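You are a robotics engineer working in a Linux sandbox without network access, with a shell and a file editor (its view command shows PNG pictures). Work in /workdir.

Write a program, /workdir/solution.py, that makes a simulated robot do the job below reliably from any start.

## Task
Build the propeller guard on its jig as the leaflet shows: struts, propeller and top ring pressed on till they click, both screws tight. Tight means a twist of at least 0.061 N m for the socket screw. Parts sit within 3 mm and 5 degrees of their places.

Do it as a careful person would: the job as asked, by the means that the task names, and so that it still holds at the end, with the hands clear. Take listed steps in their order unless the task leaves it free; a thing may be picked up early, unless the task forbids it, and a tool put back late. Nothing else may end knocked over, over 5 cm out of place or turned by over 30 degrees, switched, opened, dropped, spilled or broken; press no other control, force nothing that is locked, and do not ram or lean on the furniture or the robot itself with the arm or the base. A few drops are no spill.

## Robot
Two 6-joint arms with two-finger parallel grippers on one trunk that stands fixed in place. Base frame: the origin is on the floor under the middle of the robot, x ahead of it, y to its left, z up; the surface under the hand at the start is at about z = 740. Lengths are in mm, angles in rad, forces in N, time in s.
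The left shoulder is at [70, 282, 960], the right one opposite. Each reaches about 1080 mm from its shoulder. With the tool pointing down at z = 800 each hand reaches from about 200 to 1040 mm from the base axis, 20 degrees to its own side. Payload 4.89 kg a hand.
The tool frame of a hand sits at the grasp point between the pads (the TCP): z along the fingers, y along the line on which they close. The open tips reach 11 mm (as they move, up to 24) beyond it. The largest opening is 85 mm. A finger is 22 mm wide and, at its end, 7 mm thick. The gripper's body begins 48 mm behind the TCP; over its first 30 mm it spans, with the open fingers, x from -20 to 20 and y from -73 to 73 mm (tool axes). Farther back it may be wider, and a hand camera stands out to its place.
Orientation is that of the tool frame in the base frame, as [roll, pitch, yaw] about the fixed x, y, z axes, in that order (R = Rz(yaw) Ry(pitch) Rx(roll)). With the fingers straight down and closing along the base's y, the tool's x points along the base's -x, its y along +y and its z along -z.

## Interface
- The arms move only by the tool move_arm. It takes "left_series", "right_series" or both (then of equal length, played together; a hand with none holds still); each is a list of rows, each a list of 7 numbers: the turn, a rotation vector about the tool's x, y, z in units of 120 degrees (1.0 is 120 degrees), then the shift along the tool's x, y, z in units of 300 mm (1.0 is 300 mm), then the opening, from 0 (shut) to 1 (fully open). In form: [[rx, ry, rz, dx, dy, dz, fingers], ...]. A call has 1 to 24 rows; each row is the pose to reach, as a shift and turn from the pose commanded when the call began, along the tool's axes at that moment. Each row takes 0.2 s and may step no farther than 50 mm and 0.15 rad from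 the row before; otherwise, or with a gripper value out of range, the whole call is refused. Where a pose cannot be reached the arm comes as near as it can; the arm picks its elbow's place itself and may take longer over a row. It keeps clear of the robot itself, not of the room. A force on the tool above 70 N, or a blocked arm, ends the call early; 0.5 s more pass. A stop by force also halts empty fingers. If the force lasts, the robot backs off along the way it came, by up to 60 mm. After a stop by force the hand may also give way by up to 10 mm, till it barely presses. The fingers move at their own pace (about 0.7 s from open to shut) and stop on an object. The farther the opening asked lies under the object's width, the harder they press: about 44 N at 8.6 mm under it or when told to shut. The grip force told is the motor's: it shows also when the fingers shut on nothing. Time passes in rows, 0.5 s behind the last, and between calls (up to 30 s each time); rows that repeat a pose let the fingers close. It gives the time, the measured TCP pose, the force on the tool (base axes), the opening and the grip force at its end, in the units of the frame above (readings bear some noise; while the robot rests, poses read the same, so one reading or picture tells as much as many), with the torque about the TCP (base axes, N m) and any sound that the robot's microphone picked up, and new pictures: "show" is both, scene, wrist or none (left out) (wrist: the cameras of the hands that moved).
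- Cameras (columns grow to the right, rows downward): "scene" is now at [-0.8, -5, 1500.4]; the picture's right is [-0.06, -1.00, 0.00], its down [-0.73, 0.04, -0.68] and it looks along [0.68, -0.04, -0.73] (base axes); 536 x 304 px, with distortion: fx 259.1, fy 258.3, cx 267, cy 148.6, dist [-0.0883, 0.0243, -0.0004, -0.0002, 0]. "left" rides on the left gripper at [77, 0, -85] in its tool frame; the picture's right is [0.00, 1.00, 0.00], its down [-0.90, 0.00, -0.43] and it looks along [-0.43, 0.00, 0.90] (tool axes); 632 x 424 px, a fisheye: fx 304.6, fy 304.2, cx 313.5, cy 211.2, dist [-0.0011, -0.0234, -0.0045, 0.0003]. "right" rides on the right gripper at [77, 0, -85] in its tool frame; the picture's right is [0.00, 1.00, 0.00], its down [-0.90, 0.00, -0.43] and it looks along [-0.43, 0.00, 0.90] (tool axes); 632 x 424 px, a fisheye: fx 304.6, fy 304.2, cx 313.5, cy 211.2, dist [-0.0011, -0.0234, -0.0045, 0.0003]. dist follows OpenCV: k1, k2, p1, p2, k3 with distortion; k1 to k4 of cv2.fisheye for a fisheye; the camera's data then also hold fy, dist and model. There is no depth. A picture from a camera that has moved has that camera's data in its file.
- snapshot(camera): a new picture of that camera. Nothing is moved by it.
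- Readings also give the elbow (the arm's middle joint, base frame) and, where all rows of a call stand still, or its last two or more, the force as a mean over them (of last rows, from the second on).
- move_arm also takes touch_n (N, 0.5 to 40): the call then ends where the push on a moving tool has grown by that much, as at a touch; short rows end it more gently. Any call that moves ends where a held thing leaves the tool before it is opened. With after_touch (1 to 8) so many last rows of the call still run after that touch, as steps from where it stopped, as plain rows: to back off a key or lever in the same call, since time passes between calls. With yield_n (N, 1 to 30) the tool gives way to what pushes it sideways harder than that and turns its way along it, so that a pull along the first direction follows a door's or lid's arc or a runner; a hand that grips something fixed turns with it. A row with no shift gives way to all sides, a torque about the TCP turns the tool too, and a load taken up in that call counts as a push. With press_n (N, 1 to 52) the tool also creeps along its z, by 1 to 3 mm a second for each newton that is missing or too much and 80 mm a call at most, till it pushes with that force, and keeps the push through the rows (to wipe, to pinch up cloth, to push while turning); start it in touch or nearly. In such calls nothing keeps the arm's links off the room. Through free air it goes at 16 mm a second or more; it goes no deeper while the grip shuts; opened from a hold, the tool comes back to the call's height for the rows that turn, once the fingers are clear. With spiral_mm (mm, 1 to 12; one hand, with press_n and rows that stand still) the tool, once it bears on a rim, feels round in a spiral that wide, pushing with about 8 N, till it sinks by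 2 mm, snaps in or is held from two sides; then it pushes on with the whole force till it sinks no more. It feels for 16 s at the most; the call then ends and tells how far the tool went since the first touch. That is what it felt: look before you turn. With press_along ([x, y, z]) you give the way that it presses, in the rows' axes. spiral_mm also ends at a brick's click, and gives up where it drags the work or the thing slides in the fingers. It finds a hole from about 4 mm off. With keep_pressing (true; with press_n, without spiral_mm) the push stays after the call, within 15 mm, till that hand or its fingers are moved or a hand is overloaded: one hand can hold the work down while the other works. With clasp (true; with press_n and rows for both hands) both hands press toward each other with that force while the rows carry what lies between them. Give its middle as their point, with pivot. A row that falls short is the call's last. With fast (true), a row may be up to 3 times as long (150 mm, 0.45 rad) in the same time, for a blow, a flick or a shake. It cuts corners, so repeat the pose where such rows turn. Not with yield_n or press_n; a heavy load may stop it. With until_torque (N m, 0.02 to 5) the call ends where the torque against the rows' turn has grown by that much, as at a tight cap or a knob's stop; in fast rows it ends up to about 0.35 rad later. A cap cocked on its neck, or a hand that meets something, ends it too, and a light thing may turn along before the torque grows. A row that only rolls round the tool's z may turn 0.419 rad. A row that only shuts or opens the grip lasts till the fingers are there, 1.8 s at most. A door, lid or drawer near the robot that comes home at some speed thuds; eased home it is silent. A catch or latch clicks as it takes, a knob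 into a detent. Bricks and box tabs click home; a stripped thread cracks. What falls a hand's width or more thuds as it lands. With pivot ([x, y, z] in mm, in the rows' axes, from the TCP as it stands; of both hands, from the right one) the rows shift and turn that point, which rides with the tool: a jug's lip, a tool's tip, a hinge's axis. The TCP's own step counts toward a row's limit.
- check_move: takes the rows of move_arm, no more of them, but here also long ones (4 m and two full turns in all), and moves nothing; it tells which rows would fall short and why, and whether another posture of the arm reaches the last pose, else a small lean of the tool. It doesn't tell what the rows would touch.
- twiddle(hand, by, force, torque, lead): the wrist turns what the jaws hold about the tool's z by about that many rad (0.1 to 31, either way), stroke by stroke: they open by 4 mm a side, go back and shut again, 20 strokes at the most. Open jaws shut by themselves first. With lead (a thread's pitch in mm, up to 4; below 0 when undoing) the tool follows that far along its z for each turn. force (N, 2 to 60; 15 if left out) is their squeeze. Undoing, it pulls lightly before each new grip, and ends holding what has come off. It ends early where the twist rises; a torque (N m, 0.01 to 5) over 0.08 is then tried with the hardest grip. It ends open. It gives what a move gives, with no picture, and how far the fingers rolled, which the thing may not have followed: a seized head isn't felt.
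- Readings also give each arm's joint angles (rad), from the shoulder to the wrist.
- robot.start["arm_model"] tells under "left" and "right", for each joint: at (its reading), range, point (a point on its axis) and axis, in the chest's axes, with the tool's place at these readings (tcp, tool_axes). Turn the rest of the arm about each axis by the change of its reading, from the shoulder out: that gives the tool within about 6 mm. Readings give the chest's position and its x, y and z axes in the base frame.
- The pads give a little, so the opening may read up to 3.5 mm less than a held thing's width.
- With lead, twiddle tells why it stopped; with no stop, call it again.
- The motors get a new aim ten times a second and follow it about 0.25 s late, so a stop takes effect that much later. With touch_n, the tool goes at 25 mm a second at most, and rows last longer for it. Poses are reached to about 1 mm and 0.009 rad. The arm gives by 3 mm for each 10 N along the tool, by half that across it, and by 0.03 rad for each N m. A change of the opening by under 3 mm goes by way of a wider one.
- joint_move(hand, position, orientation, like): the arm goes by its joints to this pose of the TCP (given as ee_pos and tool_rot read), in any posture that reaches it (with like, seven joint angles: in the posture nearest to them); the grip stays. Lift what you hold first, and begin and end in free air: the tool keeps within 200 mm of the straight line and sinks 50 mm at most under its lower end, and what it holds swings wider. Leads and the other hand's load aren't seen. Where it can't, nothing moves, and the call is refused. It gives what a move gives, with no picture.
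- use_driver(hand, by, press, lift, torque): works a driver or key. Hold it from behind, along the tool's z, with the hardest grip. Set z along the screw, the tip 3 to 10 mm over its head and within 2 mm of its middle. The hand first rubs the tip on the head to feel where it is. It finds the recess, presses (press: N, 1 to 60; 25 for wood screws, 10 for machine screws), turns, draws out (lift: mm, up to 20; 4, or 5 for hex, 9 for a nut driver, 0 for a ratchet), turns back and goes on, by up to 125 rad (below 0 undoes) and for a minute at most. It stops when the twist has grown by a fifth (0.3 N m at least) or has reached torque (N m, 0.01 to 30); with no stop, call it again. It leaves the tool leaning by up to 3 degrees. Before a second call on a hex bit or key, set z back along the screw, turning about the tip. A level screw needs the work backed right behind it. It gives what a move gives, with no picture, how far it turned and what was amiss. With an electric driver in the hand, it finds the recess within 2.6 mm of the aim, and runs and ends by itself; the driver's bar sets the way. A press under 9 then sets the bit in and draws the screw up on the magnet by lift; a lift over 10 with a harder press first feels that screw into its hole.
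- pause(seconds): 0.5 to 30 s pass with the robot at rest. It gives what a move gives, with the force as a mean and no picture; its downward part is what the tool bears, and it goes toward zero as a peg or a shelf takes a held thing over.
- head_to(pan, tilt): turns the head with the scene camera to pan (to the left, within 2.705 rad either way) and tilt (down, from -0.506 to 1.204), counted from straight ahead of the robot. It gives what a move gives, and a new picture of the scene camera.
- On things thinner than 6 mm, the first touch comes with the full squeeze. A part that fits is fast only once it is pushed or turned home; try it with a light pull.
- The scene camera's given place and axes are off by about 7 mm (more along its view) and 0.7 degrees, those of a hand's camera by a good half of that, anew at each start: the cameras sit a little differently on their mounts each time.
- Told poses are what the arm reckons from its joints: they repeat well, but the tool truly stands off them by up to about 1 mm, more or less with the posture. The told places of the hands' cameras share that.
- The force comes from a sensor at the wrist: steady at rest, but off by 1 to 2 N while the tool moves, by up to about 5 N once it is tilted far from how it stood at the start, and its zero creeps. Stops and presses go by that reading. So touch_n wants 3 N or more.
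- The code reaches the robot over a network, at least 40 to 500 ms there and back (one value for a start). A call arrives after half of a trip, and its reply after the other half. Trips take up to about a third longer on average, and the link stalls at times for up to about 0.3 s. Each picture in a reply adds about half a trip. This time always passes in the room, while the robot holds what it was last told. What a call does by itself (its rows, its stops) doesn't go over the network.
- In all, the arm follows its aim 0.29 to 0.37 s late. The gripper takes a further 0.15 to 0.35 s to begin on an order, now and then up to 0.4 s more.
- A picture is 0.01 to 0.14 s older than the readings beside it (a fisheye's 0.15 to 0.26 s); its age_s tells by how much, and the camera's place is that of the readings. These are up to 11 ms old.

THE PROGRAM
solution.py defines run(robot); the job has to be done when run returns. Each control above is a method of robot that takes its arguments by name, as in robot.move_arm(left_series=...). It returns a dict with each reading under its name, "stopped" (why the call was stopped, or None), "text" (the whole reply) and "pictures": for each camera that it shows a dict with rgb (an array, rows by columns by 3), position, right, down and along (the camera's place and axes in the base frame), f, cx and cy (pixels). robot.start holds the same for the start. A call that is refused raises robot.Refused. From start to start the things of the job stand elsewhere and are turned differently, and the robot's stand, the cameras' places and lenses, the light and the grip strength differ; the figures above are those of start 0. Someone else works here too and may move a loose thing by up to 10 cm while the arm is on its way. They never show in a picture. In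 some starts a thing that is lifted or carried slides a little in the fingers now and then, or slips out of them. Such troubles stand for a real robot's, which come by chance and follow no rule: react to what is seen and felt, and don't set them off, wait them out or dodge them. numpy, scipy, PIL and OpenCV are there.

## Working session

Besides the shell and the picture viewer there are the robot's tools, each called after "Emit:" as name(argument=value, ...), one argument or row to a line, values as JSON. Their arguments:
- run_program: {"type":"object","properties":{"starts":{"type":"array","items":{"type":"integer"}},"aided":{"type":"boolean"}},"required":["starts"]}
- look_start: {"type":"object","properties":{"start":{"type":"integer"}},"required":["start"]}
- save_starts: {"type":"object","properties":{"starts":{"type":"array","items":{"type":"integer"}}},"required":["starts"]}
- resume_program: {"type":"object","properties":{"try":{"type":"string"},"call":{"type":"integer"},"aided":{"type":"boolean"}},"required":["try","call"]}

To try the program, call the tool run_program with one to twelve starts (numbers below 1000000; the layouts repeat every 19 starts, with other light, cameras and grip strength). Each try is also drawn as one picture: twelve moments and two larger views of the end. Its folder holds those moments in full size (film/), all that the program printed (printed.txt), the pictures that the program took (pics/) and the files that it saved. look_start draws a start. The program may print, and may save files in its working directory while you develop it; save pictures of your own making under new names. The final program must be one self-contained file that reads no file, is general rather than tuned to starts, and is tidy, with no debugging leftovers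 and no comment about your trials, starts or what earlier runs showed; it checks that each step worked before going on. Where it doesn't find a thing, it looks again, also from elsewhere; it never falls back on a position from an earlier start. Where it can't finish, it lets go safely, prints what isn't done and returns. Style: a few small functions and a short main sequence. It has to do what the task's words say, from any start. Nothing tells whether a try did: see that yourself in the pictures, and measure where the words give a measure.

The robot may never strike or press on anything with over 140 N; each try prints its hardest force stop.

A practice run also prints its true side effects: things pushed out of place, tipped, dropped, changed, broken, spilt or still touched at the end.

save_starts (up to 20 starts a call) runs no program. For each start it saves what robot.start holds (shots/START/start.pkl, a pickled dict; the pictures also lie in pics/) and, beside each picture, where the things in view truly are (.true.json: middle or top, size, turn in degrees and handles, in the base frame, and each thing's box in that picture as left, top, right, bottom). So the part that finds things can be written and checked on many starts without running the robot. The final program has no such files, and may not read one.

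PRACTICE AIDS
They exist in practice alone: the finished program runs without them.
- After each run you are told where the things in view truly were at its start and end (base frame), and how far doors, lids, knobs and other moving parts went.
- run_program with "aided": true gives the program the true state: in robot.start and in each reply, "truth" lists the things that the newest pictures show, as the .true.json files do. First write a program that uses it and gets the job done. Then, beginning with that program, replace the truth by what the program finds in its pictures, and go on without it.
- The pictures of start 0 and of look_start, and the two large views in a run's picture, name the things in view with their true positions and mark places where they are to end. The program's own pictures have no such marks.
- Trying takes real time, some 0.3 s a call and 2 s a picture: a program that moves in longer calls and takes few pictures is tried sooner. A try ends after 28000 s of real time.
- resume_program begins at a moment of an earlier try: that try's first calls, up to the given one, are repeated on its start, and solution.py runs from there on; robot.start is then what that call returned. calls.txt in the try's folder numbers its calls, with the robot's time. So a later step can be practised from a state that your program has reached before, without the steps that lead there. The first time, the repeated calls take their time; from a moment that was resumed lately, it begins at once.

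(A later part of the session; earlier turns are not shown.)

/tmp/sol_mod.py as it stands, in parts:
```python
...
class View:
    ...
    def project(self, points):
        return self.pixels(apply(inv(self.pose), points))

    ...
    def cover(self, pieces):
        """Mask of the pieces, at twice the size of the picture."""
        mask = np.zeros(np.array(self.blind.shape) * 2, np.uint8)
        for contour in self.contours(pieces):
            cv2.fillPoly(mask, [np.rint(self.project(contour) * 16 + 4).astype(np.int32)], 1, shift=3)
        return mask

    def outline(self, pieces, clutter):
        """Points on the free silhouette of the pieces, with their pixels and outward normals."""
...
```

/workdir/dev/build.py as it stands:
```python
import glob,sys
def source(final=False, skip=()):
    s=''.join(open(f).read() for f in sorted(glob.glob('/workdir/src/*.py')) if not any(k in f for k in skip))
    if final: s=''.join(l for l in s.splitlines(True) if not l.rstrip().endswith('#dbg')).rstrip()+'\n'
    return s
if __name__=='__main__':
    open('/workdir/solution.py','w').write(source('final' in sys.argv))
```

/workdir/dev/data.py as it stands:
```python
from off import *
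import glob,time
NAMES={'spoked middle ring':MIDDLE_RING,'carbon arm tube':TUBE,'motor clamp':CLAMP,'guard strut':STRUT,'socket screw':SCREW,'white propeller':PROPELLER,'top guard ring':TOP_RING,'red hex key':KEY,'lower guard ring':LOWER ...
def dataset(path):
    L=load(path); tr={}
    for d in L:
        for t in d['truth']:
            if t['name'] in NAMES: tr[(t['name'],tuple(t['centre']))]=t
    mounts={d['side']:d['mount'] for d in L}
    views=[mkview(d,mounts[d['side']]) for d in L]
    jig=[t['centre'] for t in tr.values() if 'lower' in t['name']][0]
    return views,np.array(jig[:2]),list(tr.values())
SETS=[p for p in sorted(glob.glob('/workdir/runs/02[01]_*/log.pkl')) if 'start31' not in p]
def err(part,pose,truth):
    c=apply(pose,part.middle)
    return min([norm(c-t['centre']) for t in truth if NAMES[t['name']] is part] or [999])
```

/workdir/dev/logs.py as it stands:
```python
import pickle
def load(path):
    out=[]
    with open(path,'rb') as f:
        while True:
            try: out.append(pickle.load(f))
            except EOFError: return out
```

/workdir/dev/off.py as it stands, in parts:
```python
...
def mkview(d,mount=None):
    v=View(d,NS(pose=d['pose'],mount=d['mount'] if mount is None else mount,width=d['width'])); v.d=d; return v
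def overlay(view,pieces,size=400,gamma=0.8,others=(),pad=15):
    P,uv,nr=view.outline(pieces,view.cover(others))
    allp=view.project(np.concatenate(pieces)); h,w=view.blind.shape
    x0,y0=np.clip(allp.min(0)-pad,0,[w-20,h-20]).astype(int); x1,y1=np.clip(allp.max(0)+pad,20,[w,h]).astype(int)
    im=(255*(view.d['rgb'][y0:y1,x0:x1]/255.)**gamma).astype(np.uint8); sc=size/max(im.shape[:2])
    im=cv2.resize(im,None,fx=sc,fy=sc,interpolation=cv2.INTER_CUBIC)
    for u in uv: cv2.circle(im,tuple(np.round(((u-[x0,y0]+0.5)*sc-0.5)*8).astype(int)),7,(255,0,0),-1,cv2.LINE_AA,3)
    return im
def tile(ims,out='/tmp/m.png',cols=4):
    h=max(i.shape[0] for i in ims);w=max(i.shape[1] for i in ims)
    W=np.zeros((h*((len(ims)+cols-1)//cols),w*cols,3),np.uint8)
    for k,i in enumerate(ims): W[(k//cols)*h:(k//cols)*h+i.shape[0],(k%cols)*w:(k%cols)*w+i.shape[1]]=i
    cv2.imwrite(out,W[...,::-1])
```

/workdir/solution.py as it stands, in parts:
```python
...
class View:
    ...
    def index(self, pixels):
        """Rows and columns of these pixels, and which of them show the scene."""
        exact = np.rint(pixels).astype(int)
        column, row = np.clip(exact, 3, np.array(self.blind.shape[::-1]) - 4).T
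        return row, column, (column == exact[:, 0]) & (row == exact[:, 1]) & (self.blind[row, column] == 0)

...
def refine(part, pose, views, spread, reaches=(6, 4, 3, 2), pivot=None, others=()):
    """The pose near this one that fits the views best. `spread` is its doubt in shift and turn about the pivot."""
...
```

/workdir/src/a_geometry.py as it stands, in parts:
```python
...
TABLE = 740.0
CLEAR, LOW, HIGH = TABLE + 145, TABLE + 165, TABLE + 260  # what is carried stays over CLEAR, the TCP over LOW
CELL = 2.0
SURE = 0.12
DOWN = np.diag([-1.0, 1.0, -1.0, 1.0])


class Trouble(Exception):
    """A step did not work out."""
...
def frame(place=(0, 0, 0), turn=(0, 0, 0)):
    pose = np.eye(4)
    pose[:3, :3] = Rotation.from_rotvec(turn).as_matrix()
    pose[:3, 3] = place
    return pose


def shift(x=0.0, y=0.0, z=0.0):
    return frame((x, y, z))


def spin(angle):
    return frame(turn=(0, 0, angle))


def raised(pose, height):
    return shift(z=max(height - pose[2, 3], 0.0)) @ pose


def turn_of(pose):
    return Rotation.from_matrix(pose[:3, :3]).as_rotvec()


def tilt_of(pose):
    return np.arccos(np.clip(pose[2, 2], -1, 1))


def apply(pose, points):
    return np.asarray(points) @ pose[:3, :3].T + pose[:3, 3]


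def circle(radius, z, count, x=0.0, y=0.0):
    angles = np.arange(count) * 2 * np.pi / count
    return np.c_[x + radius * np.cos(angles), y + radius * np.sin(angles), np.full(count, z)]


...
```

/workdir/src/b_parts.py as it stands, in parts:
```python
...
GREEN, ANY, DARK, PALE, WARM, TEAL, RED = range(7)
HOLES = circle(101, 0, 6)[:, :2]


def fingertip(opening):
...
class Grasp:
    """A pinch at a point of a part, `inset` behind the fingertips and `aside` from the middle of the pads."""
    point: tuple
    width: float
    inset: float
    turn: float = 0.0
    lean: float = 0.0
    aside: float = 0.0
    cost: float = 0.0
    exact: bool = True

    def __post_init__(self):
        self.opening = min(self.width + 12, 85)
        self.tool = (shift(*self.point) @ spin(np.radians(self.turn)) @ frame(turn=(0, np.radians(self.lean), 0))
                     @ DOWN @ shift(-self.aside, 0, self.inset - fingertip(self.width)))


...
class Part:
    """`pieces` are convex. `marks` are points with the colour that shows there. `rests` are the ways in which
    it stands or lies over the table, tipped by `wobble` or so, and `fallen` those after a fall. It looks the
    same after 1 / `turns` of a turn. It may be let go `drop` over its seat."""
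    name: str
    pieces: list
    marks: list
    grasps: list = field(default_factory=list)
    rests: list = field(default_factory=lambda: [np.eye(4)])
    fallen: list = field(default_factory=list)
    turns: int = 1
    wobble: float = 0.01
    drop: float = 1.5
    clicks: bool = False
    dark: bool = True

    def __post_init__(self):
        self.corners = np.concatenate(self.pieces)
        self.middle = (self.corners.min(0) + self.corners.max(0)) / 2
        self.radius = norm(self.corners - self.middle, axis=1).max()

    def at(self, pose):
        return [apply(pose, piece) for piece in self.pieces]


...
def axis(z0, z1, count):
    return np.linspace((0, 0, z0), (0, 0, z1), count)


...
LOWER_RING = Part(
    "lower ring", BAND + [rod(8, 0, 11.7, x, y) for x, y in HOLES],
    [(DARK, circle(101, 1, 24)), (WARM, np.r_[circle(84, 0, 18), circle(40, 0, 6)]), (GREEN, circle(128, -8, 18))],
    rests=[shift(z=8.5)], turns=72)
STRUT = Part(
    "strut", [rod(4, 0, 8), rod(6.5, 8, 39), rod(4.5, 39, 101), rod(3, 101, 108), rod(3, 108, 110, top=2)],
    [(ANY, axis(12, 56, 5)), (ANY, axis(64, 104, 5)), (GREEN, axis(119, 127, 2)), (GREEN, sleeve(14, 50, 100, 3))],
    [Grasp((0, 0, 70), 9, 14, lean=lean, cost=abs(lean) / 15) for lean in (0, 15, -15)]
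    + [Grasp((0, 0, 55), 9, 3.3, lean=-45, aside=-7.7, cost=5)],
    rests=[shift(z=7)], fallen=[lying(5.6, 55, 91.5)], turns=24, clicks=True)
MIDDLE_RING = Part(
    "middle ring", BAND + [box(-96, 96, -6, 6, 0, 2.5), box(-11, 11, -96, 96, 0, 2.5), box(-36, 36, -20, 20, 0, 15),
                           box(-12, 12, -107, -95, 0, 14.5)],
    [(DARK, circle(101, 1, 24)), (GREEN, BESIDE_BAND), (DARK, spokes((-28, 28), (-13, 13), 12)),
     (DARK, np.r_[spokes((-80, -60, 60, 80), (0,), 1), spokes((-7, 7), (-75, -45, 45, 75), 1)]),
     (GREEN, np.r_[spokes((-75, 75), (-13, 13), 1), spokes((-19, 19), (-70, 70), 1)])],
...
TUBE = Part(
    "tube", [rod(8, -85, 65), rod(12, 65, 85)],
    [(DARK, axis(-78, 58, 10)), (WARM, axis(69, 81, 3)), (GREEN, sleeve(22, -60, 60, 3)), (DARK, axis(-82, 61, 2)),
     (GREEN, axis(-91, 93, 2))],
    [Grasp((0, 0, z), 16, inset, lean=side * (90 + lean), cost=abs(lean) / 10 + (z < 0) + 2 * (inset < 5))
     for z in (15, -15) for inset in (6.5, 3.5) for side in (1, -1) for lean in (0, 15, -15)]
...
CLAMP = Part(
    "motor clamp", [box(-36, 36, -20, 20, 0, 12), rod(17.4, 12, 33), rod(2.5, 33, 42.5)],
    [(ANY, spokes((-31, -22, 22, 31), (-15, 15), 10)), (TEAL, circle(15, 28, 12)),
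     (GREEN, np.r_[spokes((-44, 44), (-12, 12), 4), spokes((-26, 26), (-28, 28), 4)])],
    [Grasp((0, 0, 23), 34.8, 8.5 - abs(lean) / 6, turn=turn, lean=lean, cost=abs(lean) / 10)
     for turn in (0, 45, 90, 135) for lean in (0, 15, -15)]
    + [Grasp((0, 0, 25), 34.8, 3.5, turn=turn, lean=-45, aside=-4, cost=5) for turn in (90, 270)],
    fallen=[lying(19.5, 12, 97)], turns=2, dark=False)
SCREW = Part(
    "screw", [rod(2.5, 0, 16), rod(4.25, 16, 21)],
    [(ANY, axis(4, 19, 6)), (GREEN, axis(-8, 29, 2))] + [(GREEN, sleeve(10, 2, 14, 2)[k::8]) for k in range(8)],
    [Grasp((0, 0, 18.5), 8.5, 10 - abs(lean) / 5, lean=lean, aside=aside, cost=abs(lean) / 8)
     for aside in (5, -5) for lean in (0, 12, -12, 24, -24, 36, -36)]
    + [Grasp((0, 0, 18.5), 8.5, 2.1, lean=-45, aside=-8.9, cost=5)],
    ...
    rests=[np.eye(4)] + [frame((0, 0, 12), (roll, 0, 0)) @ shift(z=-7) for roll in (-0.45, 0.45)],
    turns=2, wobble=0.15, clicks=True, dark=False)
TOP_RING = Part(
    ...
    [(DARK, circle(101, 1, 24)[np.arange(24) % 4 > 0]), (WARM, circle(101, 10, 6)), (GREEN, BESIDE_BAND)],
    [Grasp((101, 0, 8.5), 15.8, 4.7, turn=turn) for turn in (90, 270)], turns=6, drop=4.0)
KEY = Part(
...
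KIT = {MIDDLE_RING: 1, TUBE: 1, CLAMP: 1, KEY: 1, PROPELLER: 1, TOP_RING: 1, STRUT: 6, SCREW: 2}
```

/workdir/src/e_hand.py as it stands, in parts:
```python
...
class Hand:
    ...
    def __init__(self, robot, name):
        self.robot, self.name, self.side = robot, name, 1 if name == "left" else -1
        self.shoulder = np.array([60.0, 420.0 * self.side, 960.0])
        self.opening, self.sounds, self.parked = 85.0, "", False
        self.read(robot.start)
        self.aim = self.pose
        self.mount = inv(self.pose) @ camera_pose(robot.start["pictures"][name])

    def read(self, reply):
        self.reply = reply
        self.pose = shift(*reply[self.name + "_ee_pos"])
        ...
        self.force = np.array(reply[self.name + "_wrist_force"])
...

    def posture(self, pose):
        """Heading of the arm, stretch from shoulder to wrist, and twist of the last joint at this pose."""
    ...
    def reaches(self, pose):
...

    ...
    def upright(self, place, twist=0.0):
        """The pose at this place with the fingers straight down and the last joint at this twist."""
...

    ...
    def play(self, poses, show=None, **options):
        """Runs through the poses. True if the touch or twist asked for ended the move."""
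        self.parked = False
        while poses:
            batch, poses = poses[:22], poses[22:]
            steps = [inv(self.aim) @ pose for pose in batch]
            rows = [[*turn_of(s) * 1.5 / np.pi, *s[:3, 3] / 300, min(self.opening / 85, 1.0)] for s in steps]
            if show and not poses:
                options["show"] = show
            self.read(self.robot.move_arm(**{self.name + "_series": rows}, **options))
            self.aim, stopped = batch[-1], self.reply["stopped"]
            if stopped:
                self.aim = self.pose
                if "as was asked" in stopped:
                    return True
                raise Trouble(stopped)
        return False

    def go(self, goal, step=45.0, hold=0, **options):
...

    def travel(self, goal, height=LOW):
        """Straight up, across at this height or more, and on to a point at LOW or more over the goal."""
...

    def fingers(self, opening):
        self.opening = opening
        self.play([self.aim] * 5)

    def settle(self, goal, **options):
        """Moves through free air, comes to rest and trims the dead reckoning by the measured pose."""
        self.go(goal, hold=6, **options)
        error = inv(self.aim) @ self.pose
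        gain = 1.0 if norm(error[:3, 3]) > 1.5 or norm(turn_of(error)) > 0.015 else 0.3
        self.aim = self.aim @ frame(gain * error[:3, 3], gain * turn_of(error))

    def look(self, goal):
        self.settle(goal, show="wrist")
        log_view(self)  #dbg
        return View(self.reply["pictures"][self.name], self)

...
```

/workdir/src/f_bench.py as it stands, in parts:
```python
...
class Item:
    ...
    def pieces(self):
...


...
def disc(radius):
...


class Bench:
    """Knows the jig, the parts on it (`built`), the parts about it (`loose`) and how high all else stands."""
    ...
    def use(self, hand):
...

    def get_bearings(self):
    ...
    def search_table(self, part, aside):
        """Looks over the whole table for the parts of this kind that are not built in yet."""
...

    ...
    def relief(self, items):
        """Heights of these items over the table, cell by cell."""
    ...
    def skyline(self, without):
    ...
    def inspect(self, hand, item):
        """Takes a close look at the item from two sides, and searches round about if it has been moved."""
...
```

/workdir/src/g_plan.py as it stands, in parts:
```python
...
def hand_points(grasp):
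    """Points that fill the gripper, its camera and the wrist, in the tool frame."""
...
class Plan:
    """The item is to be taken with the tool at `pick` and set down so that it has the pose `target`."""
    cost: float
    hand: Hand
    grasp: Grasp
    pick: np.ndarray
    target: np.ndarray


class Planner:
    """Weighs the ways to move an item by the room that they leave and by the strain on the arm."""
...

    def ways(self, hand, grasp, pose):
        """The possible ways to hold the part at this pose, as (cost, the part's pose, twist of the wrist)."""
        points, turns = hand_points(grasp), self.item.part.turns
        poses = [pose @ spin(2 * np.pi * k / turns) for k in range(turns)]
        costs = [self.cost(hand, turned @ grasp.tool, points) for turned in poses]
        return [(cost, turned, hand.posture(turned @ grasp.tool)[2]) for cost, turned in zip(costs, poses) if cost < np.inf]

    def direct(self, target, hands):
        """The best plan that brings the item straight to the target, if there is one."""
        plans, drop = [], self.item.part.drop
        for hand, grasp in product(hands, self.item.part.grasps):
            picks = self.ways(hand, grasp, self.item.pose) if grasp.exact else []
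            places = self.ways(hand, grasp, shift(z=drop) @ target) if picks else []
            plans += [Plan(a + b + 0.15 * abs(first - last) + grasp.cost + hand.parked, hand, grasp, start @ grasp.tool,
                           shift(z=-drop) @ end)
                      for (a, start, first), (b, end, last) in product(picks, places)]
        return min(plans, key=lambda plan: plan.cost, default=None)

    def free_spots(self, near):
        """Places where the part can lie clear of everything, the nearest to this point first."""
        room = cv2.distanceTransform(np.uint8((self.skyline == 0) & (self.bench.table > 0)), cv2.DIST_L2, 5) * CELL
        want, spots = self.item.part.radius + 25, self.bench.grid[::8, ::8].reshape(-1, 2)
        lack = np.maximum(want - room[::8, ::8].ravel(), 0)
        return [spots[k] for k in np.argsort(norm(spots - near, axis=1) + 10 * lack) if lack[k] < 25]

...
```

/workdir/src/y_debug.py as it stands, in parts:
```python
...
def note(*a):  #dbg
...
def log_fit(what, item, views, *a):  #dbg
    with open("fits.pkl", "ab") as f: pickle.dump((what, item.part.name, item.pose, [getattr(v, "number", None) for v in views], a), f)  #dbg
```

```bash
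cd /workdir
cat > src/h_work.py <<'E'


# ---------------------------------------------------------------- taking and placing

class Hold:
    """An item that a hand takes and carries. `inside` is its pose in the tool frame."""

    def __init__(self, bench, item, plan):
        self.bench, self.item, self.part, self.hand, self.grasp = bench, item, item.part, plan.hand, plan.grasp
        self.inside, self.target = inv(plan.pick) @ item.pose, plan.target

    def take(self):
        hand, item = self.hand, self.item
        tool = item.pose @ inv(self.inside)
        over = apply(item.pose, self.part.corners)[:, 2].max() - apply(tool, hand_points(self.grasp))[:, 2].min() + 12
        hand.opening = self.grasp.opening
        hand.travel(tool)
        hand.descend(shift(z=over) @ tool)
        view = hand.look(shift(z=over) @ tool)
        pose, share = refine(self.part, item.pose, [view], (1, 1, 0.3, 0.004, 0.004, 0.02))
        log_fit("take", Item(self.part, pose), [view], share, (pose - item.pose)[:3, 3])  #dbg
        if share < 0.3:
            raise Trouble(f"the {self.part.name} is not where it was")
        item.pose = pose
        hand.descend(pose @ inv(self.inside))
        hand.settle(hand.aim)
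        hand.fingers(0)
        note("grip", self.part.name, hand.width, hand.force, (inv(hand.aim) @ hand.pose)[:3, 3])  #dbg
        if not -4.5 < hand.width - self.grasp.width < 2.5:
            raise Trouble(f"the fingers missed the {self.part.name}")
        self.bench.loose.remove(item)
        hand.hold = self
        hand.go(shift(z=20) @ hand.aim, step=8)

    def carry(self, target):
        """Brings the part over the target, clear of all that stands there."""
        tool, corners = target @ inv(self.inside), self.part.corners
        hang = max(pose[2, 3] - apply(pose @ self.inside, corners)[:, 2].min() for pose in (tool, self.hand.aim))
        below = self.bench.skyline(None)[cv2.dilate(self.bench.relief([Item(self.part, target)]), disc(6)) > 0].max()
        self.hover = max(TABLE + below + 12 - apply(target, corners)[:, 2].min(), 15)
        self.hand.travel(shift(z=self.hover) @ tool, CLEAR + hang)
        self.hand.descend(shift(z=self.hover) @ tool)

    def measure(self, view):
        """Finds how the part sits between the fingers; it may have slid down or turned."""
        pivot, doubt = view.tool @ shift(*apply(self.inside, self.grasp.point)), self.part.loose_turn
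        others = [piece for item in self.bench.built if item.part.dark for piece in item.pieces()] if self.part.dark else []
        fits = [refine(self.part, shift(z=-slide) @ view.tool @ self.inside, [view], (0.4, 0.3, 1.5, 0.008, 0.02, doubt),
                       (8, 5, 3, 2), pivot, others) for slide in (0, 4, 8)]
        pose, share = max(fits, key=lambda fit: fit[1] + 0.05 * (fit is fits[0]))
        change = inv(pivot) @ pose @ inv(self.inside) @ inv(view.tool) @ pivot  #dbg
        log_fit("held", Item(self.part, pose), [view], np.array([f[1] for f in fits]), change[:3, 3], turn_of(change) * 1000)  #dbg
        if share > 0.3:
            self.inside = inv(view.tool) @ pose

    def aim(self, target):
        """Looks at the part and at what it goes onto. Gives the tool pose that puts the part on the target."""
        view = self.hand.look(shift(z=self.hover) @ target @ inv(self.inside))
        self.measure(view)
        return self.bench.correction(view, self.part.at(view.tool @ self.inside)) @ target @ inv(self.inside)

    def gap(self, target):
        return (self.hand.pose @ self.inside - target)[2, 3]

    def seat(self):
        """Feels the part down into its place, and presses it on if it has to click."""
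        hand, part = self.hand, self.part
        self.carry(self.target)
        for miss in MISSES[:5]:
            tool = shift(*miss) @ self.aim(self.target)
            hand.settle(shift(z=self.hover) @ tool)
            hand.sounds = ""
            touched = hand.go(shift(z=-3) @ tool, step=3, hold=2, touch_n=4)
            note("touch", part.name, touched, self.gap(self.target), hand.force, hand.sounds)  #dbg
            if part.clicks and "snap" not in hand.sounds:
                hand.press(16, spiral_mm=2.5)
                note("pressed", self.gap(self.target), hand.force, hand.sounds, hand.reply["stopped"])  #dbg
            if not part.clicks and self.gap(self.target) > part.drop:
                self.measure(hand.look(hand.aim, rest=False))
            if "snap" in hand.sounds if part.clicks else self.gap(self.target) <= part.drop:
                return self.release()
            hand.go(shift(z=self.hover) @ tool, step=5)
        raise Trouble(f"the {part.name} does not go in")

    def lay_down(self, target):
        self.carry(target)
        self.hand.go(shift(z=-25) @ target @ inv(self.inside), step=2, touch_n=3)
        self.release()
        self.bench.loose.append(self.item)

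    def release(self):
        hand = self.hand
        self.item.pose, hand.hold = hand.pose @ self.inside, None
        hand.unload()
        hand.fingers(self.grasp.opening)
        hand.go(shift(z=20) @ hand.aim, step=8)
        hand.travel(hand.aim)


def recover(bench):
    """After a mishap: puts down what a hand still holds, notes where a lost part fell, and lifts the hands."""
    for hand in bench.hands:
        hold = hand.hold
        try:
            if hold and hand.grips(hold.grasp):
                hand.travel(hand.aim)
                hold.item.pose = hand.pose @ hold.inside
                hold.lay_down(Planner(bench, hold.item).resting_place(hand, hold.inside))
        except Trouble as trouble:
            print("While putting down:", trouble)
        if hand.hold:
            hold.item.pose = shift(*(hand.pose @ hold.inside)[:2, 3], TABLE) @ hold.part.rests[0]
            bench.loose.append(hold.item)
        if not hand.parked:
            hand.hold = None
            hand.fingers(min(hand.width + 12, 85))
            hand.travel(hand.aim)


def locate(bench, part, target, skip=()):
    """A loose part of this kind, freshly looked at, and the hand that looked."""
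    for aside in (0, 30, -30, None):
        for item in sorted((item for item in bench.loose if item.part is part), key=lambda item: item.middle()[1]):
            planner = Planner(bench, item)
            plan = planner.direct(target, bench.hands) or planner.aside(bench.hands)
            hand = plan.hand if plan else min(bench.hands, key=lambda hand: norm(hand.shoulder - item.middle()))
            if item in bench.loose and bench.inspect(hand, item):
                return item, hand
        if aside is not None:
            bench.search_table(part, aside)
    raise Trouble(f"no {part.name} is to be seen")


def move_aside(bench, item):
    plan = Planner(bench, item).aside(bench.hands)
    if plan is None:
        raise Trouble(f"there is no room to take the {item.part.name}")
    note("aside", item.part.name, plan.hand.name, plan.cost, np.degrees(tilt_of(plan.pick @ DOWN)), plan.target[:3, 3])  #dbg
    bench.use(plan.hand)
    hold = Hold(bench, item, plan)
    hold.take()
    hold.lay_down(plan.target)


def fetch(bench, part, target):
    """Takes a part in such a way that it can go to the target; if need be, by way of a free place."""
    for _ in range(3):
        item, hand = locate(bench, part, target)
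        plan = Planner(bench, item).direct(target, bench.hands)
        if plan:
            note("plan", part.name, plan.hand.name, plan.cost, np.degrees(tilt_of(plan.pick @ DOWN)), np.degrees(tilt_of(plan.target @ plan.grasp.tool @ DOWN)))  #dbg
            bench.use(plan.hand)
            hold = Hold(bench, item, plan)
            hold.take()
            return hold
        move_aside(bench, item)
    raise Trouble(f"the {part.name} cannot be brought to its place")


def persist(bench, step, *arguments):
    """Does a step, and does it anew after a mishap."""
    for _ in range(6):
        try:
            return step(bench, *arguments)
        except Trouble as trouble:
            print("Trying again:", trouble)
            note("TROUBLE", trouble)  #dbg
            recover(bench)
    raise Trouble("too many mishaps")


def fit(bench, part, place):
    """Puts one part in its place on the jig and checks that it sits there."""
    hold = fetch(bench, part, bench.jig @ place)
    hold.seat()
    item = Item(part, hold.target)
    if not bench.shows(hold.hand, item):
        bench.loose.append(hold.item)
        raise Trouble(f"the {part.name} does not sit in its place")
    bench.built.append(item)
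E
cat > src/z_main.py <<'E'


# ---------------------------------------------------------------- the job

STRUT_PLACES = [shift(x, y, 3.5) for x, y in sorted(HOLES.tolist(), key=lambda hole: hole[1])]
MIDDLE_PLACE, CLAMP_PLACE, TOP_PLACE = shift(z=42.5), shift(z=57.5), shift(z=104.5)
TUBE_PLACE = frame((0, -65, 56.5), (np.pi / 2, 0, 0))
SCREW_PLACES = [shift(29, 0, 56.5), shift(-29, 0, 56.5)]
PROPELLER_PLACE = frame((0, 0, 91.5), (0, 0, np.pi / 2))


def run(robot):
    bench = Bench(robot)
    bench.get_bearings()
    for place in STRUT_PLACES:
        persist(bench, fit, STRUT, place)
    persist(bench, fit, MIDDLE_RING, MIDDLE_PLACE)
    persist(bench, fit, TUBE, TUBE_PLACE)
    persist(bench, fit, CLAMP, CLAMP_PLACE)
    for place in SCREW_PLACES:
        persist(bench, fit, SCREW, place)
    bench.use(None)
E
python - <<'E'
p='/workdir/src/e_hand.py'; s=open(p).read()
s=s.replace('self.opening, self.sounds, self.parked = 85.0, "", False','self.opening, self.sounds, self.parked, self.hold = 85.0, "", False, None')
s=s.replace('''    def fingers(''','''    def descend(self, goal):
        if self.go(goal, step=5, touch_n=7):
            raise Trouble("something is in the way")

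    def press(self, force, **options):
        """Pushes straight down with this force."""
        self.play([self.aim] * 8, press_n=force, press_along=list(-self.aim[2, :3]), **options)
        self.aim = shift(z=-GIVE * self.load()) @ self.pose

    def load(self):
        """Upward force on the tool, beyond what it read when last at rest in free air."""
        return self.force[2] - self.tare[2]

    def unload(self):
        if self.load() > 2:
            self.go(shift(z=GIVE * (self.load() - 1)) @ self.aim)

    def grips(self, grasp):
        return self.opening == 0 and -4.5 < self.width - grasp.width < 2.5

    def fingers(''')
s=s.replace("        error = inv(self.aim) @ self.pose\n","        self.tare, error = self.force, inv(self.aim) @ self.pose\n")
s=s.replace("        self.aim = self.pose\n        self.mount","        self.aim, self.tare = self.pose, self.force\n        self.mount")
s=s.replace('''    def look(self, goal):
        self.settle(goal, show="wrist")
''','''    def look(self, goal=None):
        """A picture from this pose in free air, or from where the tool stands."""
        if goal is None:
            self.play([self.aim] * 3, show="wrist")
        else:
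            self.settle(goal, show="wrist")
''')
s=s.replace('''            if stopped:
''','''            if stopped: note("stopped:", stopped[:150]) if "as was asked" not in stopped else None  #dbg
            if stopped:
''')
open(p,'w').write(s)
p='/workdir/src/h_work.py'; s=open(p).read()
s=s.replace("hand.look(hand.aim, rest=False)","hand.look()").replace("        if not -4.5 < hand.width - self.grasp.width < 2.5:","        if not hand.grips(self.grasp):").replace("        hand.settle(hand.aim)\n        hand.fingers(0)","        hand.settle(hand.aim)\n        hand.fingers(0)").replace(", skip=()):","):")
open(p,'w').write(s)
p='/workdir/src/a_geometry.py'; s=open(p).read()
s=s.replace("SURE = 0.12\n","SURE = 0.12\nGIVE = 0.4  # mm by which the arm gives for each newton along the tool\n")
open(p,'w').write(s)
p='/workdir/src/b_parts.py'; s=open(p).read()
s=s.replace("    drop: float = 1.5\n","    loose_turn: float = 0.01\n    drop: float = 1.5\n")
s=s.replace("turns=2, wobble=0.15,","turns=2, wobble=0.15, loose_turn=0.1,").replace("turns=6, drop=4.0","turns=6, loose_turn=0.05, drop=4.0").replace("97)], turns=2,","97)], turns=2, loose_turn=0.05,")
s=s.replace("HOLES = circle(101, 0, 6)[:, :2]\n","HOLES = circle(101, 0, 6)[:, :2]\nMISSES = np.r_[np.zeros((2, 3)), circle(0.9, 0, 4), circle(1.8, 0, 8)]\n")
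s=s.replace("turns=24, clicks=True)","turns=24, clicks=True, dark=False)")
open(p,'w').write(s)
p='/workdir/src/f_bench.py'; s=open(p).read()
s+='''
    def correction(self, view, clutter=()):
        """The move that takes the jig from where it is believed to be to where this view shows it."""
        anchor = self.built[0 if len(self.built) < 8 else 7]
        others = [piece for item in self.built if item is not anchor for piece in item.pieces()] + list(clutter)
        pose, share = refine(anchor.part, anchor.pose, [view], (0.5, 0.5, 0.1, 0.001, 0.001, 0.005), others=others)
        log_fit("anchor", Item(anchor.part, pose), [view], share, (pose - anchor.pose)[:3, 3], turn_of(pose @ inv(anchor.pose)) * 1000)  #dbg
        return pose @ inv(anchor.pose) if share > 0.4 else np.eye(4)

    def shows(self, hand, item):
        """Whether the item is seen to sit at its pose."""
        hand.opening = 85.0
        views = [hand.look(hand.upright((*item.middle()[:2], LOW), twist)) for twist in (0.9, -0.9)]
        pose, share = refine(item.part, item.pose, views, (2, 2, 2, 0.03, 0.03, 0.05))
        error = inv(item.pose) @ pose
        log_fit("shows", Item(item.part, pose), views, share, (pose - item.pose)[:3, 3], turn_of(error) * 1000)  #dbg
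        return True
'''
open(p,'w').write(s)
p='/workdir/src/g_plan.py'; s=open(p).read()
a=s.index("    def free_spots(")
s=s[:a]+'''    def resting_place(self, hand, inside, pose=None):
        """The item's pose, shifted onto a free spot of the table near the jig and within this hand's reach."""
        pose, jig, part = self.item.pose if pose is None else pose, self.bench.jig[:2, 3], self.item.part
        free = (self.skyline == 0) & (self.bench.table > 0) & (norm(self.bench.grid - jig, axis=2) > 160)
        room = cv2.distanceTransform(np.uint8(free), cv2.DIST_L2, 5)[::5, ::5].ravel() * CELL
        spots, middle = self.bench.grid[::5, ::5].reshape(-1, 2), apply(pose, part.middle)
        costs = norm(spots - jig - (-60, 200 * hand.side), axis=1) + 10 * np.maximum(max(part.radius + 10, 45) - room, 0)
        for spot in spots[np.argsort(costs)[:400]]:
            place = shift(*spot - middle[:2], TABLE - apply(pose, part.corners)[:, 2].min()) @ pose
            if hand.reaches(raised(place @ inv(inside), LOW)):
                return place
        raise Trouble(f"there is no free place for the {part.name}")

    def aside(self, hands):
        """The best plan that merely moves the item to a free place, where it can be taken anew."""
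        middle, lean = self.item.middle(), np.cross(self.item.pose[:3, 2], (0, 0, 1)) * (tilt_of(self.item.pose) < 0.7)
        level = frame(middle, lean) @ shift(*-middle) @ self.item.pose
        plans = [Plan(cost + grasp.cost + hand.parked, hand, grasp, pose @ grasp.tool, None)
                 for hand, grasp in product(hands, self.item.part.grasps) for cost, pose, _ in self.ways(hand, grasp, level)]
        return min(plans, key=lambda plan: plan.cost, default=None)
'''
s=s.replace("def resting_place(self, hand, inside, pose=None):","def resting_place(self, hand, inside):").replace("self.item.pose if pose is None else pose,","self.item.pose,")
open(p,'w').write(s)
p='/workdir/src/h_work.py'; s=open(p).read()
s=s.replace("    hold.lay_down(plan.target)\n","    hold.lay_down()\n").replace(", plan.target[:3, 3])  #dbg",")  #dbg")
s=s.replace("""    def lay_down(self, target):
        self.carry(target)
""","""    def lay_down(self):
        self.item.pose = self.hand.aim @ self.inside
        target = Planner(self.bench, self.item).resting_place(self.hand, self.inside)
        self.carry(target)
""").replace("""                hand.travel(hand.aim)
                hold.item.pose = hand.pose @ hold.inside
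                hold.lay_down(Planner(bench, hold.item).resting_place(hand, hold.inside))
""","""                hold.lay_down()
""")
# the part's pose at pick must be the turned one
s=s.replace("self.inside, self.target = inv(plan.pick) @ item.pose, plan.target","item.pose = item.pose @ spin(plan.turn)\n        self.inside, self.target = inv(plan.pick) @ item.pose, plan.target")
open(p,'w').write(s)
p='/workdir/src/g_plan.py'; s=open(p).read()
s=s.replace('''    """The item is to be taken with the tool at `pick` and set down so that it has the pose `target`."""''','''    """The item, counted as turned by `turn` about its axis, is taken with the tool at `pick` and brought to `target`."""''')
s=s.replace("    pick: np.ndarray\n    target: np.ndarray\n","    turn: float\n    pick: np.ndarray\n    target: np.ndarray = None\n")
a=s.index("    def ways("); b=s.index("    def resting_place(")
s=s[:a]+'''    def ways(self, hand, grasp, pose):
        """The possible ways to hold the part at this pose, as (cost, turn about its axis, twist of the wrist)."""
        points, turns = hand_points(grasp), np.arange(self.item.part.turns) * 2 * np.pi / self.item.part.turns
        tools = [pose @ spin(turn) @ grasp.tool for turn in turns]
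        costs = [self.cost(hand, tool, points) for tool in tools]
        return [(cost, turn, hand.posture(tool)[2]) for cost, turn, tool in zip(costs, turns, tools) if cost < np.inf]

    def direct(self, target):
        """The best plan that brings the item straight to the target, if there is one."""
        plans, pose = [], self.item.pose
        for hand, grasp in product(self.bench.hands, self.item.part.grasps):
            picks = self.ways(hand, grasp, pose) if grasp.exact else []
            places = self.ways(hand, grasp, shift(z=self.item.part.drop) @ target) if picks else []
            if places:
                cost, start, end = min((a + b + 0.15 * abs(first - last), start, end)
                                       for (a, start, first), (b, end, last) in product(picks, places))
                plans.append(Plan(cost + grasp.cost + hand.parked, hand, grasp, start, pose @ spin(start) @ grasp.tool,
                                  target @ spin(end)))
        return min(plans, key=lambda plan: plan.cost, default=None)

'''+s[b:]
s=s.replace("def aside(self, hands):","def aside(self):").replace("""hand, grasp, pose @ grasp.tool, None)
                 for hand, grasp in product(hands, self.item.part.grasps) for cost, pose, _ in self.ways(hand, grasp, level)]""","""hand, grasp, turn, level @ spin(turn) @ grasp.tool)
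                 for hand, grasp in product(self.bench.hands, self.item.part.grasps)
                 for cost, turn, _ in self.ways(hand, grasp, level)]""")
open(p,'w').write(s)
p='/workdir/src/h_work.py'; s=open(p).read()
s=s.replace(".direct(target, bench.hands)",".direct(target)").replace(".aside(bench.hands)",".aside()")
open(p,'w').write(s)
p='/workdir/src/y_debug.py'; s=open(p).read()
s=s.replace('''    with open("fits.pkl"''','''    if what != "identify" or len(views) < 3: note(what, item.part.name, item.middle().round(1), *a)  #dbg
    with open("fits.pkl"''')
open(p,'w').write(s)
E
python dev/build.py && python -c "import solution" && python -m pyflakes solution.py 2>/dev/null | head
```

```text
(no output)
```

Emit:
run_program(
  starts=[20],
  aided=true,
)

```text
start 20: the program crashed; ended at 694 s after 244 calls; force stops 0; side effects: none; picture: runs/022_start20/film.png
truly, at the start (base frame, mm): spoked middle ring middle [719.0, 375.0, 751.0], turned 72.0 degrees; carbon arm tube middle [537.0, 70.0, 760.0], turned -90.0 degrees; motor clamp middle [532.0, -90.0, 761.0], turned 148.0 degrees; guard strut middle [543.0, 458.0, 802.0], turned -90.0 degrees; guard strut middle [543.0, 412.0, 802.0], turned -90.0 degrees; guard strut middle [543.0, 367.0, 802.0], turned -90.0 degrees; guard strut middle [543.0, 322.0, 802.0], turned -90.0 degrees; guard strut middle [543.0, 277.0, 802.0], turned -90.0 degrees; guard strut middle [543.0, 232.0, 802.0], turned -90.0 degrees; socket screw middle [756.0, 183.0, 750.0], turned 48.0 degrees; white propeller middle [576.0, -294.0, 748.0], turned 74.0 degrees; top guard ring middle [708.0, -313.0, 747.0], turned -116.0 degrees; lower guard ring middle [713.0, 50.0, 754.0], turned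 -90.0 degrees; red hex key middle [835.0, -122.0, 797.0], turned -90.0 degrees
truly, at the end (base frame, mm): spoked middle ring middle [719.0, 375.0, 751.0], turned 72.0 degrees; carbon arm tube middle [537.0, 70.0, 760.0], turned -90.0 degrees; motor clamp middle [532.0, -90.0, 761.0], turned 148.0 degrees; guard strut middle [612.0, 50.0, 807.0], turned -135.0 degrees; guard strut middle [763.0, 138.0, 807.0], turned -118.0 degrees; guard strut middle [613.0, 371.0, 747.0], turned 99.0 degrees; guard strut middle [814.0, 50.0, 807.0], turned -123.0 degrees; guard strut middle [662.0, -37.0, 807.0], turned -109.0 degrees; guard strut middle [763.0, -37.0, 807.0], turned -115.0 degrees; socket screw middle [878.0, 228.0, 750.0], turned 98.0 degrees; socket screw middle [756.0, 183.0, 750.0], turned 48.0 degrees; white propeller middle [576.0, -294.0, 748.0], turned 74.0 degrees; top guard ring middle [708.0, -313.0, 747.0], turned -116.0 degrees; red hex key middle [835.0, -122.0, 797.0], turned -90.0 degrees; leaflet middle [1035.0, 95.0, 873.0], turned -85.0 degrees; lower guard ring middle [713.0, 50.0, 754.0], turned -90.0 degrees
Trying again: stopped in row 2 (left hand): the held thing left the tool; the commanded pose is now the measured one
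Trying again: the fingers missed the strut
Trying again: there is no room to take the strut
Trying again: there is no room to take the strut
Trying again: there is no room to take the strut
Trying again: there is no room to take the strut
Trying again: there is no room to take the strut
Trying again: there is no room to take the strut
Traceback (most recent call last):
  File "solution.py", line 1082, in run
    persist(bench, fit, STRUT, place)
    ~~~~~~~^^^^^^^^^^^^^^^^^^^^^^^^^^
  File "solution.py", line 1041, in persist
    raise Trouble("too many mishaps")
<run_path>.Trouble: too many mishaps
```

```bash
cd /workdir && grep -v identify runs/022_start20/notes.txt | cut -c1-170 | head -70; grep identify runs/022_start20/notes.txt | sed -n '1,12p'
```

```text
[5] calibrate left [713.1   49.89 748.5 ] 0.58 [0.98 0.97 0.98 0.97 0.98]
[18] calibrate right [712.92  50.1  748.5 ] -0.9 [0.98 0.99 0.97 0.99 0.99]
[28] plan strut right 0.02 0.32 0.0
[29] take strut [542.9 233.  802. ] 0.86 [ 0.05  0.27 -0.02]
[29] grip strut 8.8 [0.3 0.8 0.3] [-0.18  0.08  0.06]
[30] held strut [763.  -37.7 827.4] [0.79 0.58 0.59] [ 0.03  0.24 -0.23] [ 1.28  2.06 -0.14]
[30] anchor lower ring [712.8  50.1 754.4] 0.97 [-0.1   0.02  0.03] [0.2  0.02 0.74]
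[30] touch strut True 0.13 [1.  0.9 0. ] heard: snap
[32] shows strut [763.2 -37.5 806.7] 0.84 [-0.01 -0.3  -0.32] [-4.68 -0.2  -4.09]
[34] plan strut right 0.04 0.26 0.0
[35] take strut [542.9 277.9 802. ] 0.88 [ 0.01  0.22 -0.05]
[35] grip strut 8.8 [1.2 0.  0.3] [-0.15 -0.   -0.07]
[36] held strut [662.3 -37.2 827.6] [0.8  0.67 0.6 ] [ 0.04  0.1  -0.08] [ 2.44  5.53 -0.04]
[36] anchor lower ring [712.6  49.7 754.3] 0.99 [-0.32 -0.39 -0.01] [ 0.02 -0.11  1.08]
[36] touch strut True 0.18 [ 1.9  0.8 -1.4] heard: snap
[38] shows strut [662.5 -37.4 806.7] 0.9 [ 0.31 -0.13 -0.26] [-2.16 -0.94  6.66]
[40] plan strut left 0.12 0.11 0.0
[41] take strut [543.1 322.7 802.1] 0.89 [ 0.04  0.36 -0.02]
[41] grip strut 8.8 [0.3 0.2 0.4] [-0.51 -0.32 -0.1 ]
[42] held strut [813.9  49.9 828.1] [0.85 0.81 0.67] [0.04 0.3  0.28] [-0.88  0.33 -0.03]
[42] anchor lower ring [713.2  49.7 754.4] 0.99 [ 0.25 -0.36  0.04] [0.06 0.12 2.11]
[42] touch strut True -0.08 [ 0.2  0.9 -1.3] heard: snap
[44] shows strut [814.1  49.7 807.3] 0.92 [ 0.19 -0.29  0.27] [-0.25 -0.43  3.65]
[46] plan strut left 0.08 0.03 0.0
[47] take strut [543.1 367.9 802.2] 0.92 [ 0.11  0.47 -0.05]
[47] grip strut 8.8 [0.2 0.1 0.2] [ 0.22 -0.29 -0.18]
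[47] stopped: stopped in row 2 (left hand): the held thing left the tool; the commanded pose is now the measured one
[47] TROUBLE stopped in row 2 (left hand): the held thing left the tool; the commanded pose is now the measured one
[49] plan strut left 3.69 16.18 15.0
[50] take strut [531.3 386.3 801.9] 0.41 [ 0.01 -1.39 -0.07]
[50] grip strut 0.0 [0.6 0.  1. ] [-0.14  0.16  0.04]
[50] TROUBLE the fingers missed the strut
[52] plan strut left 0.06 0.09 0.0
[53] take strut [542.9 457.8 802.1] 0.86 [-0.13  0.02 -0.01]
[53] grip strut 8.8 [0.5 0.3 0.4] [-0.33 -0.21 -0.2 ]
[54] held strut [612.4  50.1 826.5] [0.89 0.71 0.65] [-0.06  0.26 -0.33] [ 1.17 -7.69 -0.06]
[54] anchor lower ring [713.1  49.9 754.4] 0.96 [ 0.22 -0.21  0.01] [-0.08 -0.12  1.1 ]
[54] touch strut True 0.44 [ 0.5  0.3 -0.4] heard: snap
[56] shows strut [611.7  49.6 807.3] 0.87 [-0.19 -0.71  0.29] [-1.78 -0.17  3.61]
[58] plan strut left 0.01 0.17 0.0
[59] take strut [543.3 412.7 802.3] 0.97 [ 0.17  0.06 -0.02]
[59] grip strut 8.8 [0.2 0.5 0.2] [-0.38 -0.06  0.47]
[60] held strut [764.1 137.8 827.2] [0.78 0.67 0.66] [-0.02  0.16 -0.6 ] [3.06 0.27 0.05]
[60] anchor lower ring [712.9  49.7 754.4] 0.96 [-0.01 -0.39  0.06] [-0.43 -0.1   1.14]
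[60] touch strut True 0.5 [ 0.7 -0.3 -0.7] heard: snap
[62] shows strut [763.4 137.7 807.2] 0.87 [-0.16 -0.04  0.23] [-3.5  -0.57 -0.69]
[80] TROUBLE there is no room to take the strut
[82] TROUBLE there is no room to take the strut
[84] TROUBLE there is no room to take the strut
[86] TROUBLE there is no room to take the strut
[88] TROUBLE there is no room to take the strut
[90] TROUBLE there is no room to take the strut
[28] identify strut [542.8 277.9 802.1] 0.94 0.7
[28] identify strut [542.8 232.7 802. ] 0.9 0.79
[28] identify strut [541. 208. 802.] 0.52 0.21
[28] identify strut [592.5 300.2 802.1] 0.43 0.19
[28] identify strut [523.9 296.8 801.9] 0.42 0.13
[28] identify strut [547.9 309.1 801.9] 0.41 0.24
[28] identify strut [612.1 278.3 802. ] 0.39 0.09
[28] identify strut [551.8 265.8 748.4] 0.79 0.26
[28] identify strut [535.  246.9 743.3] 0.79 0.34
[28] identify strut [551.1 234.9 742.6] 0.69 0.26
[28] identify strut [464.1 216.2 743.3] 0.54 0.32
[28] identify strut [464.1 263.2 742. ] 0.52 0.34
```

```bash
cd /workdir/dev && cat > pics.py <<'E'
import sys
from off import *
run=sys.argv[1]; L=load(f'/workdir/runs/{run}/log.pkl'); ks=[int(a) for a in sys.argv[2:] if a.isdigit()]
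F=load(f'/workdir/runs/{run}/fits.pkl') if 'fits' in sys.argv or 'crop' in sys.argv else []
PARTS={p.name:p for p in [*KIT,LOWER_RING]}
ims=[]
for k in ks:
    d=L[k]; im=d['rgb'].copy(); v=mkview(d)
    fs=[f for f in F if k in f[3]]
    if 'crop' in sys.argv:
        ims+=[overlay(v,PARTS[f[1]].at(f[2]),420) for f in fs if f[0] not in ('anchor','identify')]; continue
    for f in fs:
        for u in v.outline(PARTS[f[1]].at(f[2]),v.cover([]))[1]: cv2.circle(im,tuple(np.round(u).astype(int)),0,(255,0,0),-1)
    cv2.putText(im,str(k),(5,20),0,0.7,(255,255,0),2); ims.append(im)
tile(ims,cols=2 if 'crop' not in sys.argv else 3)
E
python pics.py 022_start20 47 48 80 81; grep -E '^\[(49|80|82)\] identify' ../runs/022_start20/notes.txt | awk '$NF*$(NF-1)*$(NF-1)>0.1' | head -30; grep -n "46\|47" ../runs/022_start20/calls.txt | head -3
```

```text
[49] identify strut [542.8 412.8 802. ] 0.83 0.67
[49] identify strut [608.7 402.9 802. ] 0.82 0.31
[49] identify strut [531.4 387.6 802. ] 0.8 0.41
[49] identify strut [532.3 308.5 802. ] 0.75 0.38
[49] identify strut [531.5 360.4 801.9] 0.73 0.39
[49] identify strut [532.  335.7 802.1] 0.72 0.4
[49] identify strut [528.3 435.3 802. ] 0.56 0.35
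[49] identify strut [571.5 366.6 743.3] 0.78 0.41
[49] identify strut [551.4 392.3 747.3] 0.77 0.42
[49] identify strut [550.8 335.1 748.6] 0.72 0.38
[49] identify strut [551.1 418.  748.2] 0.64 0.42
[49] identify strut [551.1 307.  747.6] 0.57 0.36
[49] identify strut [598.5 371.3 743.4] 0.56 0.48
[80] identify strut [957.2 -75.8 743.9] 0.8 0.39
[80] identify strut [954.4 -47.2 746.7] 0.67 0.43
[80] identify strut [953.3 -19.2 743.7] 0.61 0.42
[82] identify strut [956.2 -69.3 744.2] 0.79 0.57
[82] identify strut [953.2 -19.7 743.7] 0.57 0.48
17:17 47.5 s move_arm
46:46 165.7 s move_arm
47:47 169.2 s move_arm
```

View /tmp/m.png

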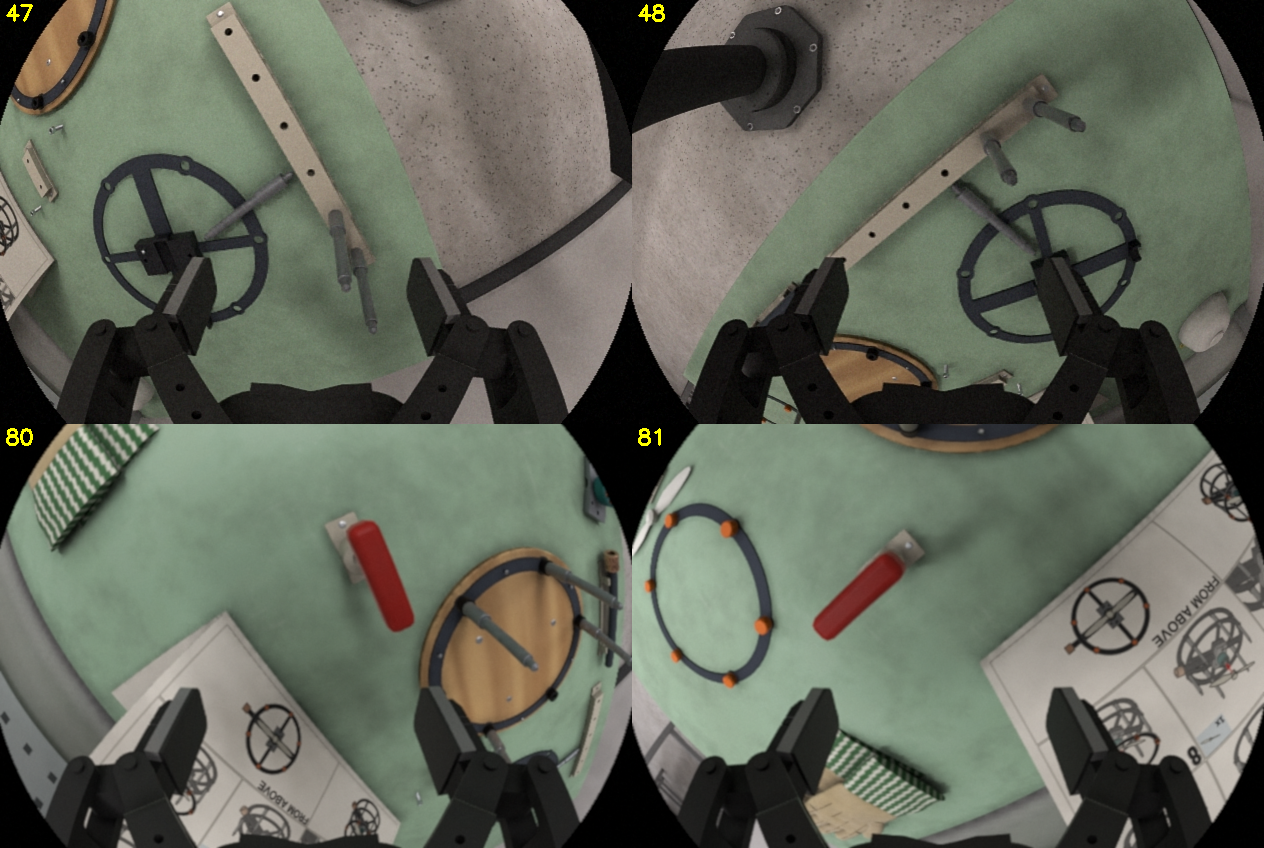

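```bash
cd /workdir/dev && cat > t9.py <<'E'
from data import *
def hues(rgb):
    red, green, blue = np.log(cv2.GaussianBlur(rgb.astype(np.float32), (0, 0), 0.8) + 8).transpose(2, 0, 1)
    h = np.dstack([red - green, blue - green, green]); bright = h[green > np.log(60)]
    table = np.median(bright[bright[:, :2].sum(1) < np.percentile(bright[:, :2].sum(1), 15)], 0)
    table = np.median(bright[norm(bright[:, :2] - table[:2], axis=1) < 0.06], 0)
    return h-table
def meas(sl): return norm(sl,axis=-1)+2*np.abs(sl@(-0.5,1,-0.5))
for p in SETS:
    views,c,truth=dataset(p); H=[];S=[];G=[]
    for v in views:
        h=hues(v.d['rgb']); G.append(np.median(meas(np.diff(v.image[60:360,120:500],axis=1))))
        for t in truth:
            if NAMES[t['name']] is STRUT and norm(v.pose[:3,3]-t['centre'])<330:
                q=shift(*t['centre'][:2],747); r,cc,ok=v.index(v.project(apply(q,axis(45,100,6)))); H+=list(h[r[ok],cc[ok]])
                P,uv,nr=v.outline(STRUT.at(q),v.cover([]))
                if len(P):
                    st=np.arange(-2.5,2.6,.5); sp=(uv[:,None]+nr[:,None]*st[:,None]).astype(np.float32); pr=cv2.remap(v.image,sp[...,0],sp[...,1],1)
                    S+=list(meas(pr[:,2:]-pr[:,:-2]).max(1))
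    print(p[-16:-8],np.percentile(H,(5,50,95),axis=0).T.round(2).tolist(),'edge',np.percentile(S,(10,25,50)).round(1),'grain',np.percentile(G,(0,100)).round(1))
E
python t9.py
```

```text
_start20 [[0.04, 0.07, 0.11], [0.06, 0.11, 0.14], [-0.66, -0.49, -0.37]] edge [10.2 16.3 25.8] grain [1.4 3.4]
_start19 [[0.04, 0.07, 0.1], [0.07, 0.1, 0.15], [-0.63, -0.5, -0.36]] edge [ 6.7 10.9 16.8] grain [1.3 2.1]
_start21 [[0.04, 0.07, 0.11], [0.07, 0.11, 0.16], [-0.66, -0.46, -0.32]] edge [10.3 15.1 21.8] grain [2.4 3.7]
_start24 [[0.05, 0.08, 0.12], [0.07, 0.11, 0.16], [-0.6, -0.46, -0.33]] edge [10.2 14.5 21.4] grain [1.5 3.5]
_start27 [[0.06, 0.08, 0.11], [0.06, 0.11, 0.16], [-0.57, -0.47, -0.34]] edge [10.8 15.8 22.7] grain [1.6 3.5]
_start34 [[0.04, 0.08, 0.1], [0.08, 0.11, 0.15], [-0.62, -0.46, -0.31]] edge [ 7.6 12.8 19.6] grain [1.9 2.4]
_start36 [[0.05, 0.08, 0.11], [0.08, 0.11, 0.15], [-0.6, -0.43, -0.27]] edge [ 7.9 11.3 16.9] grain [1.4 2.9]
```

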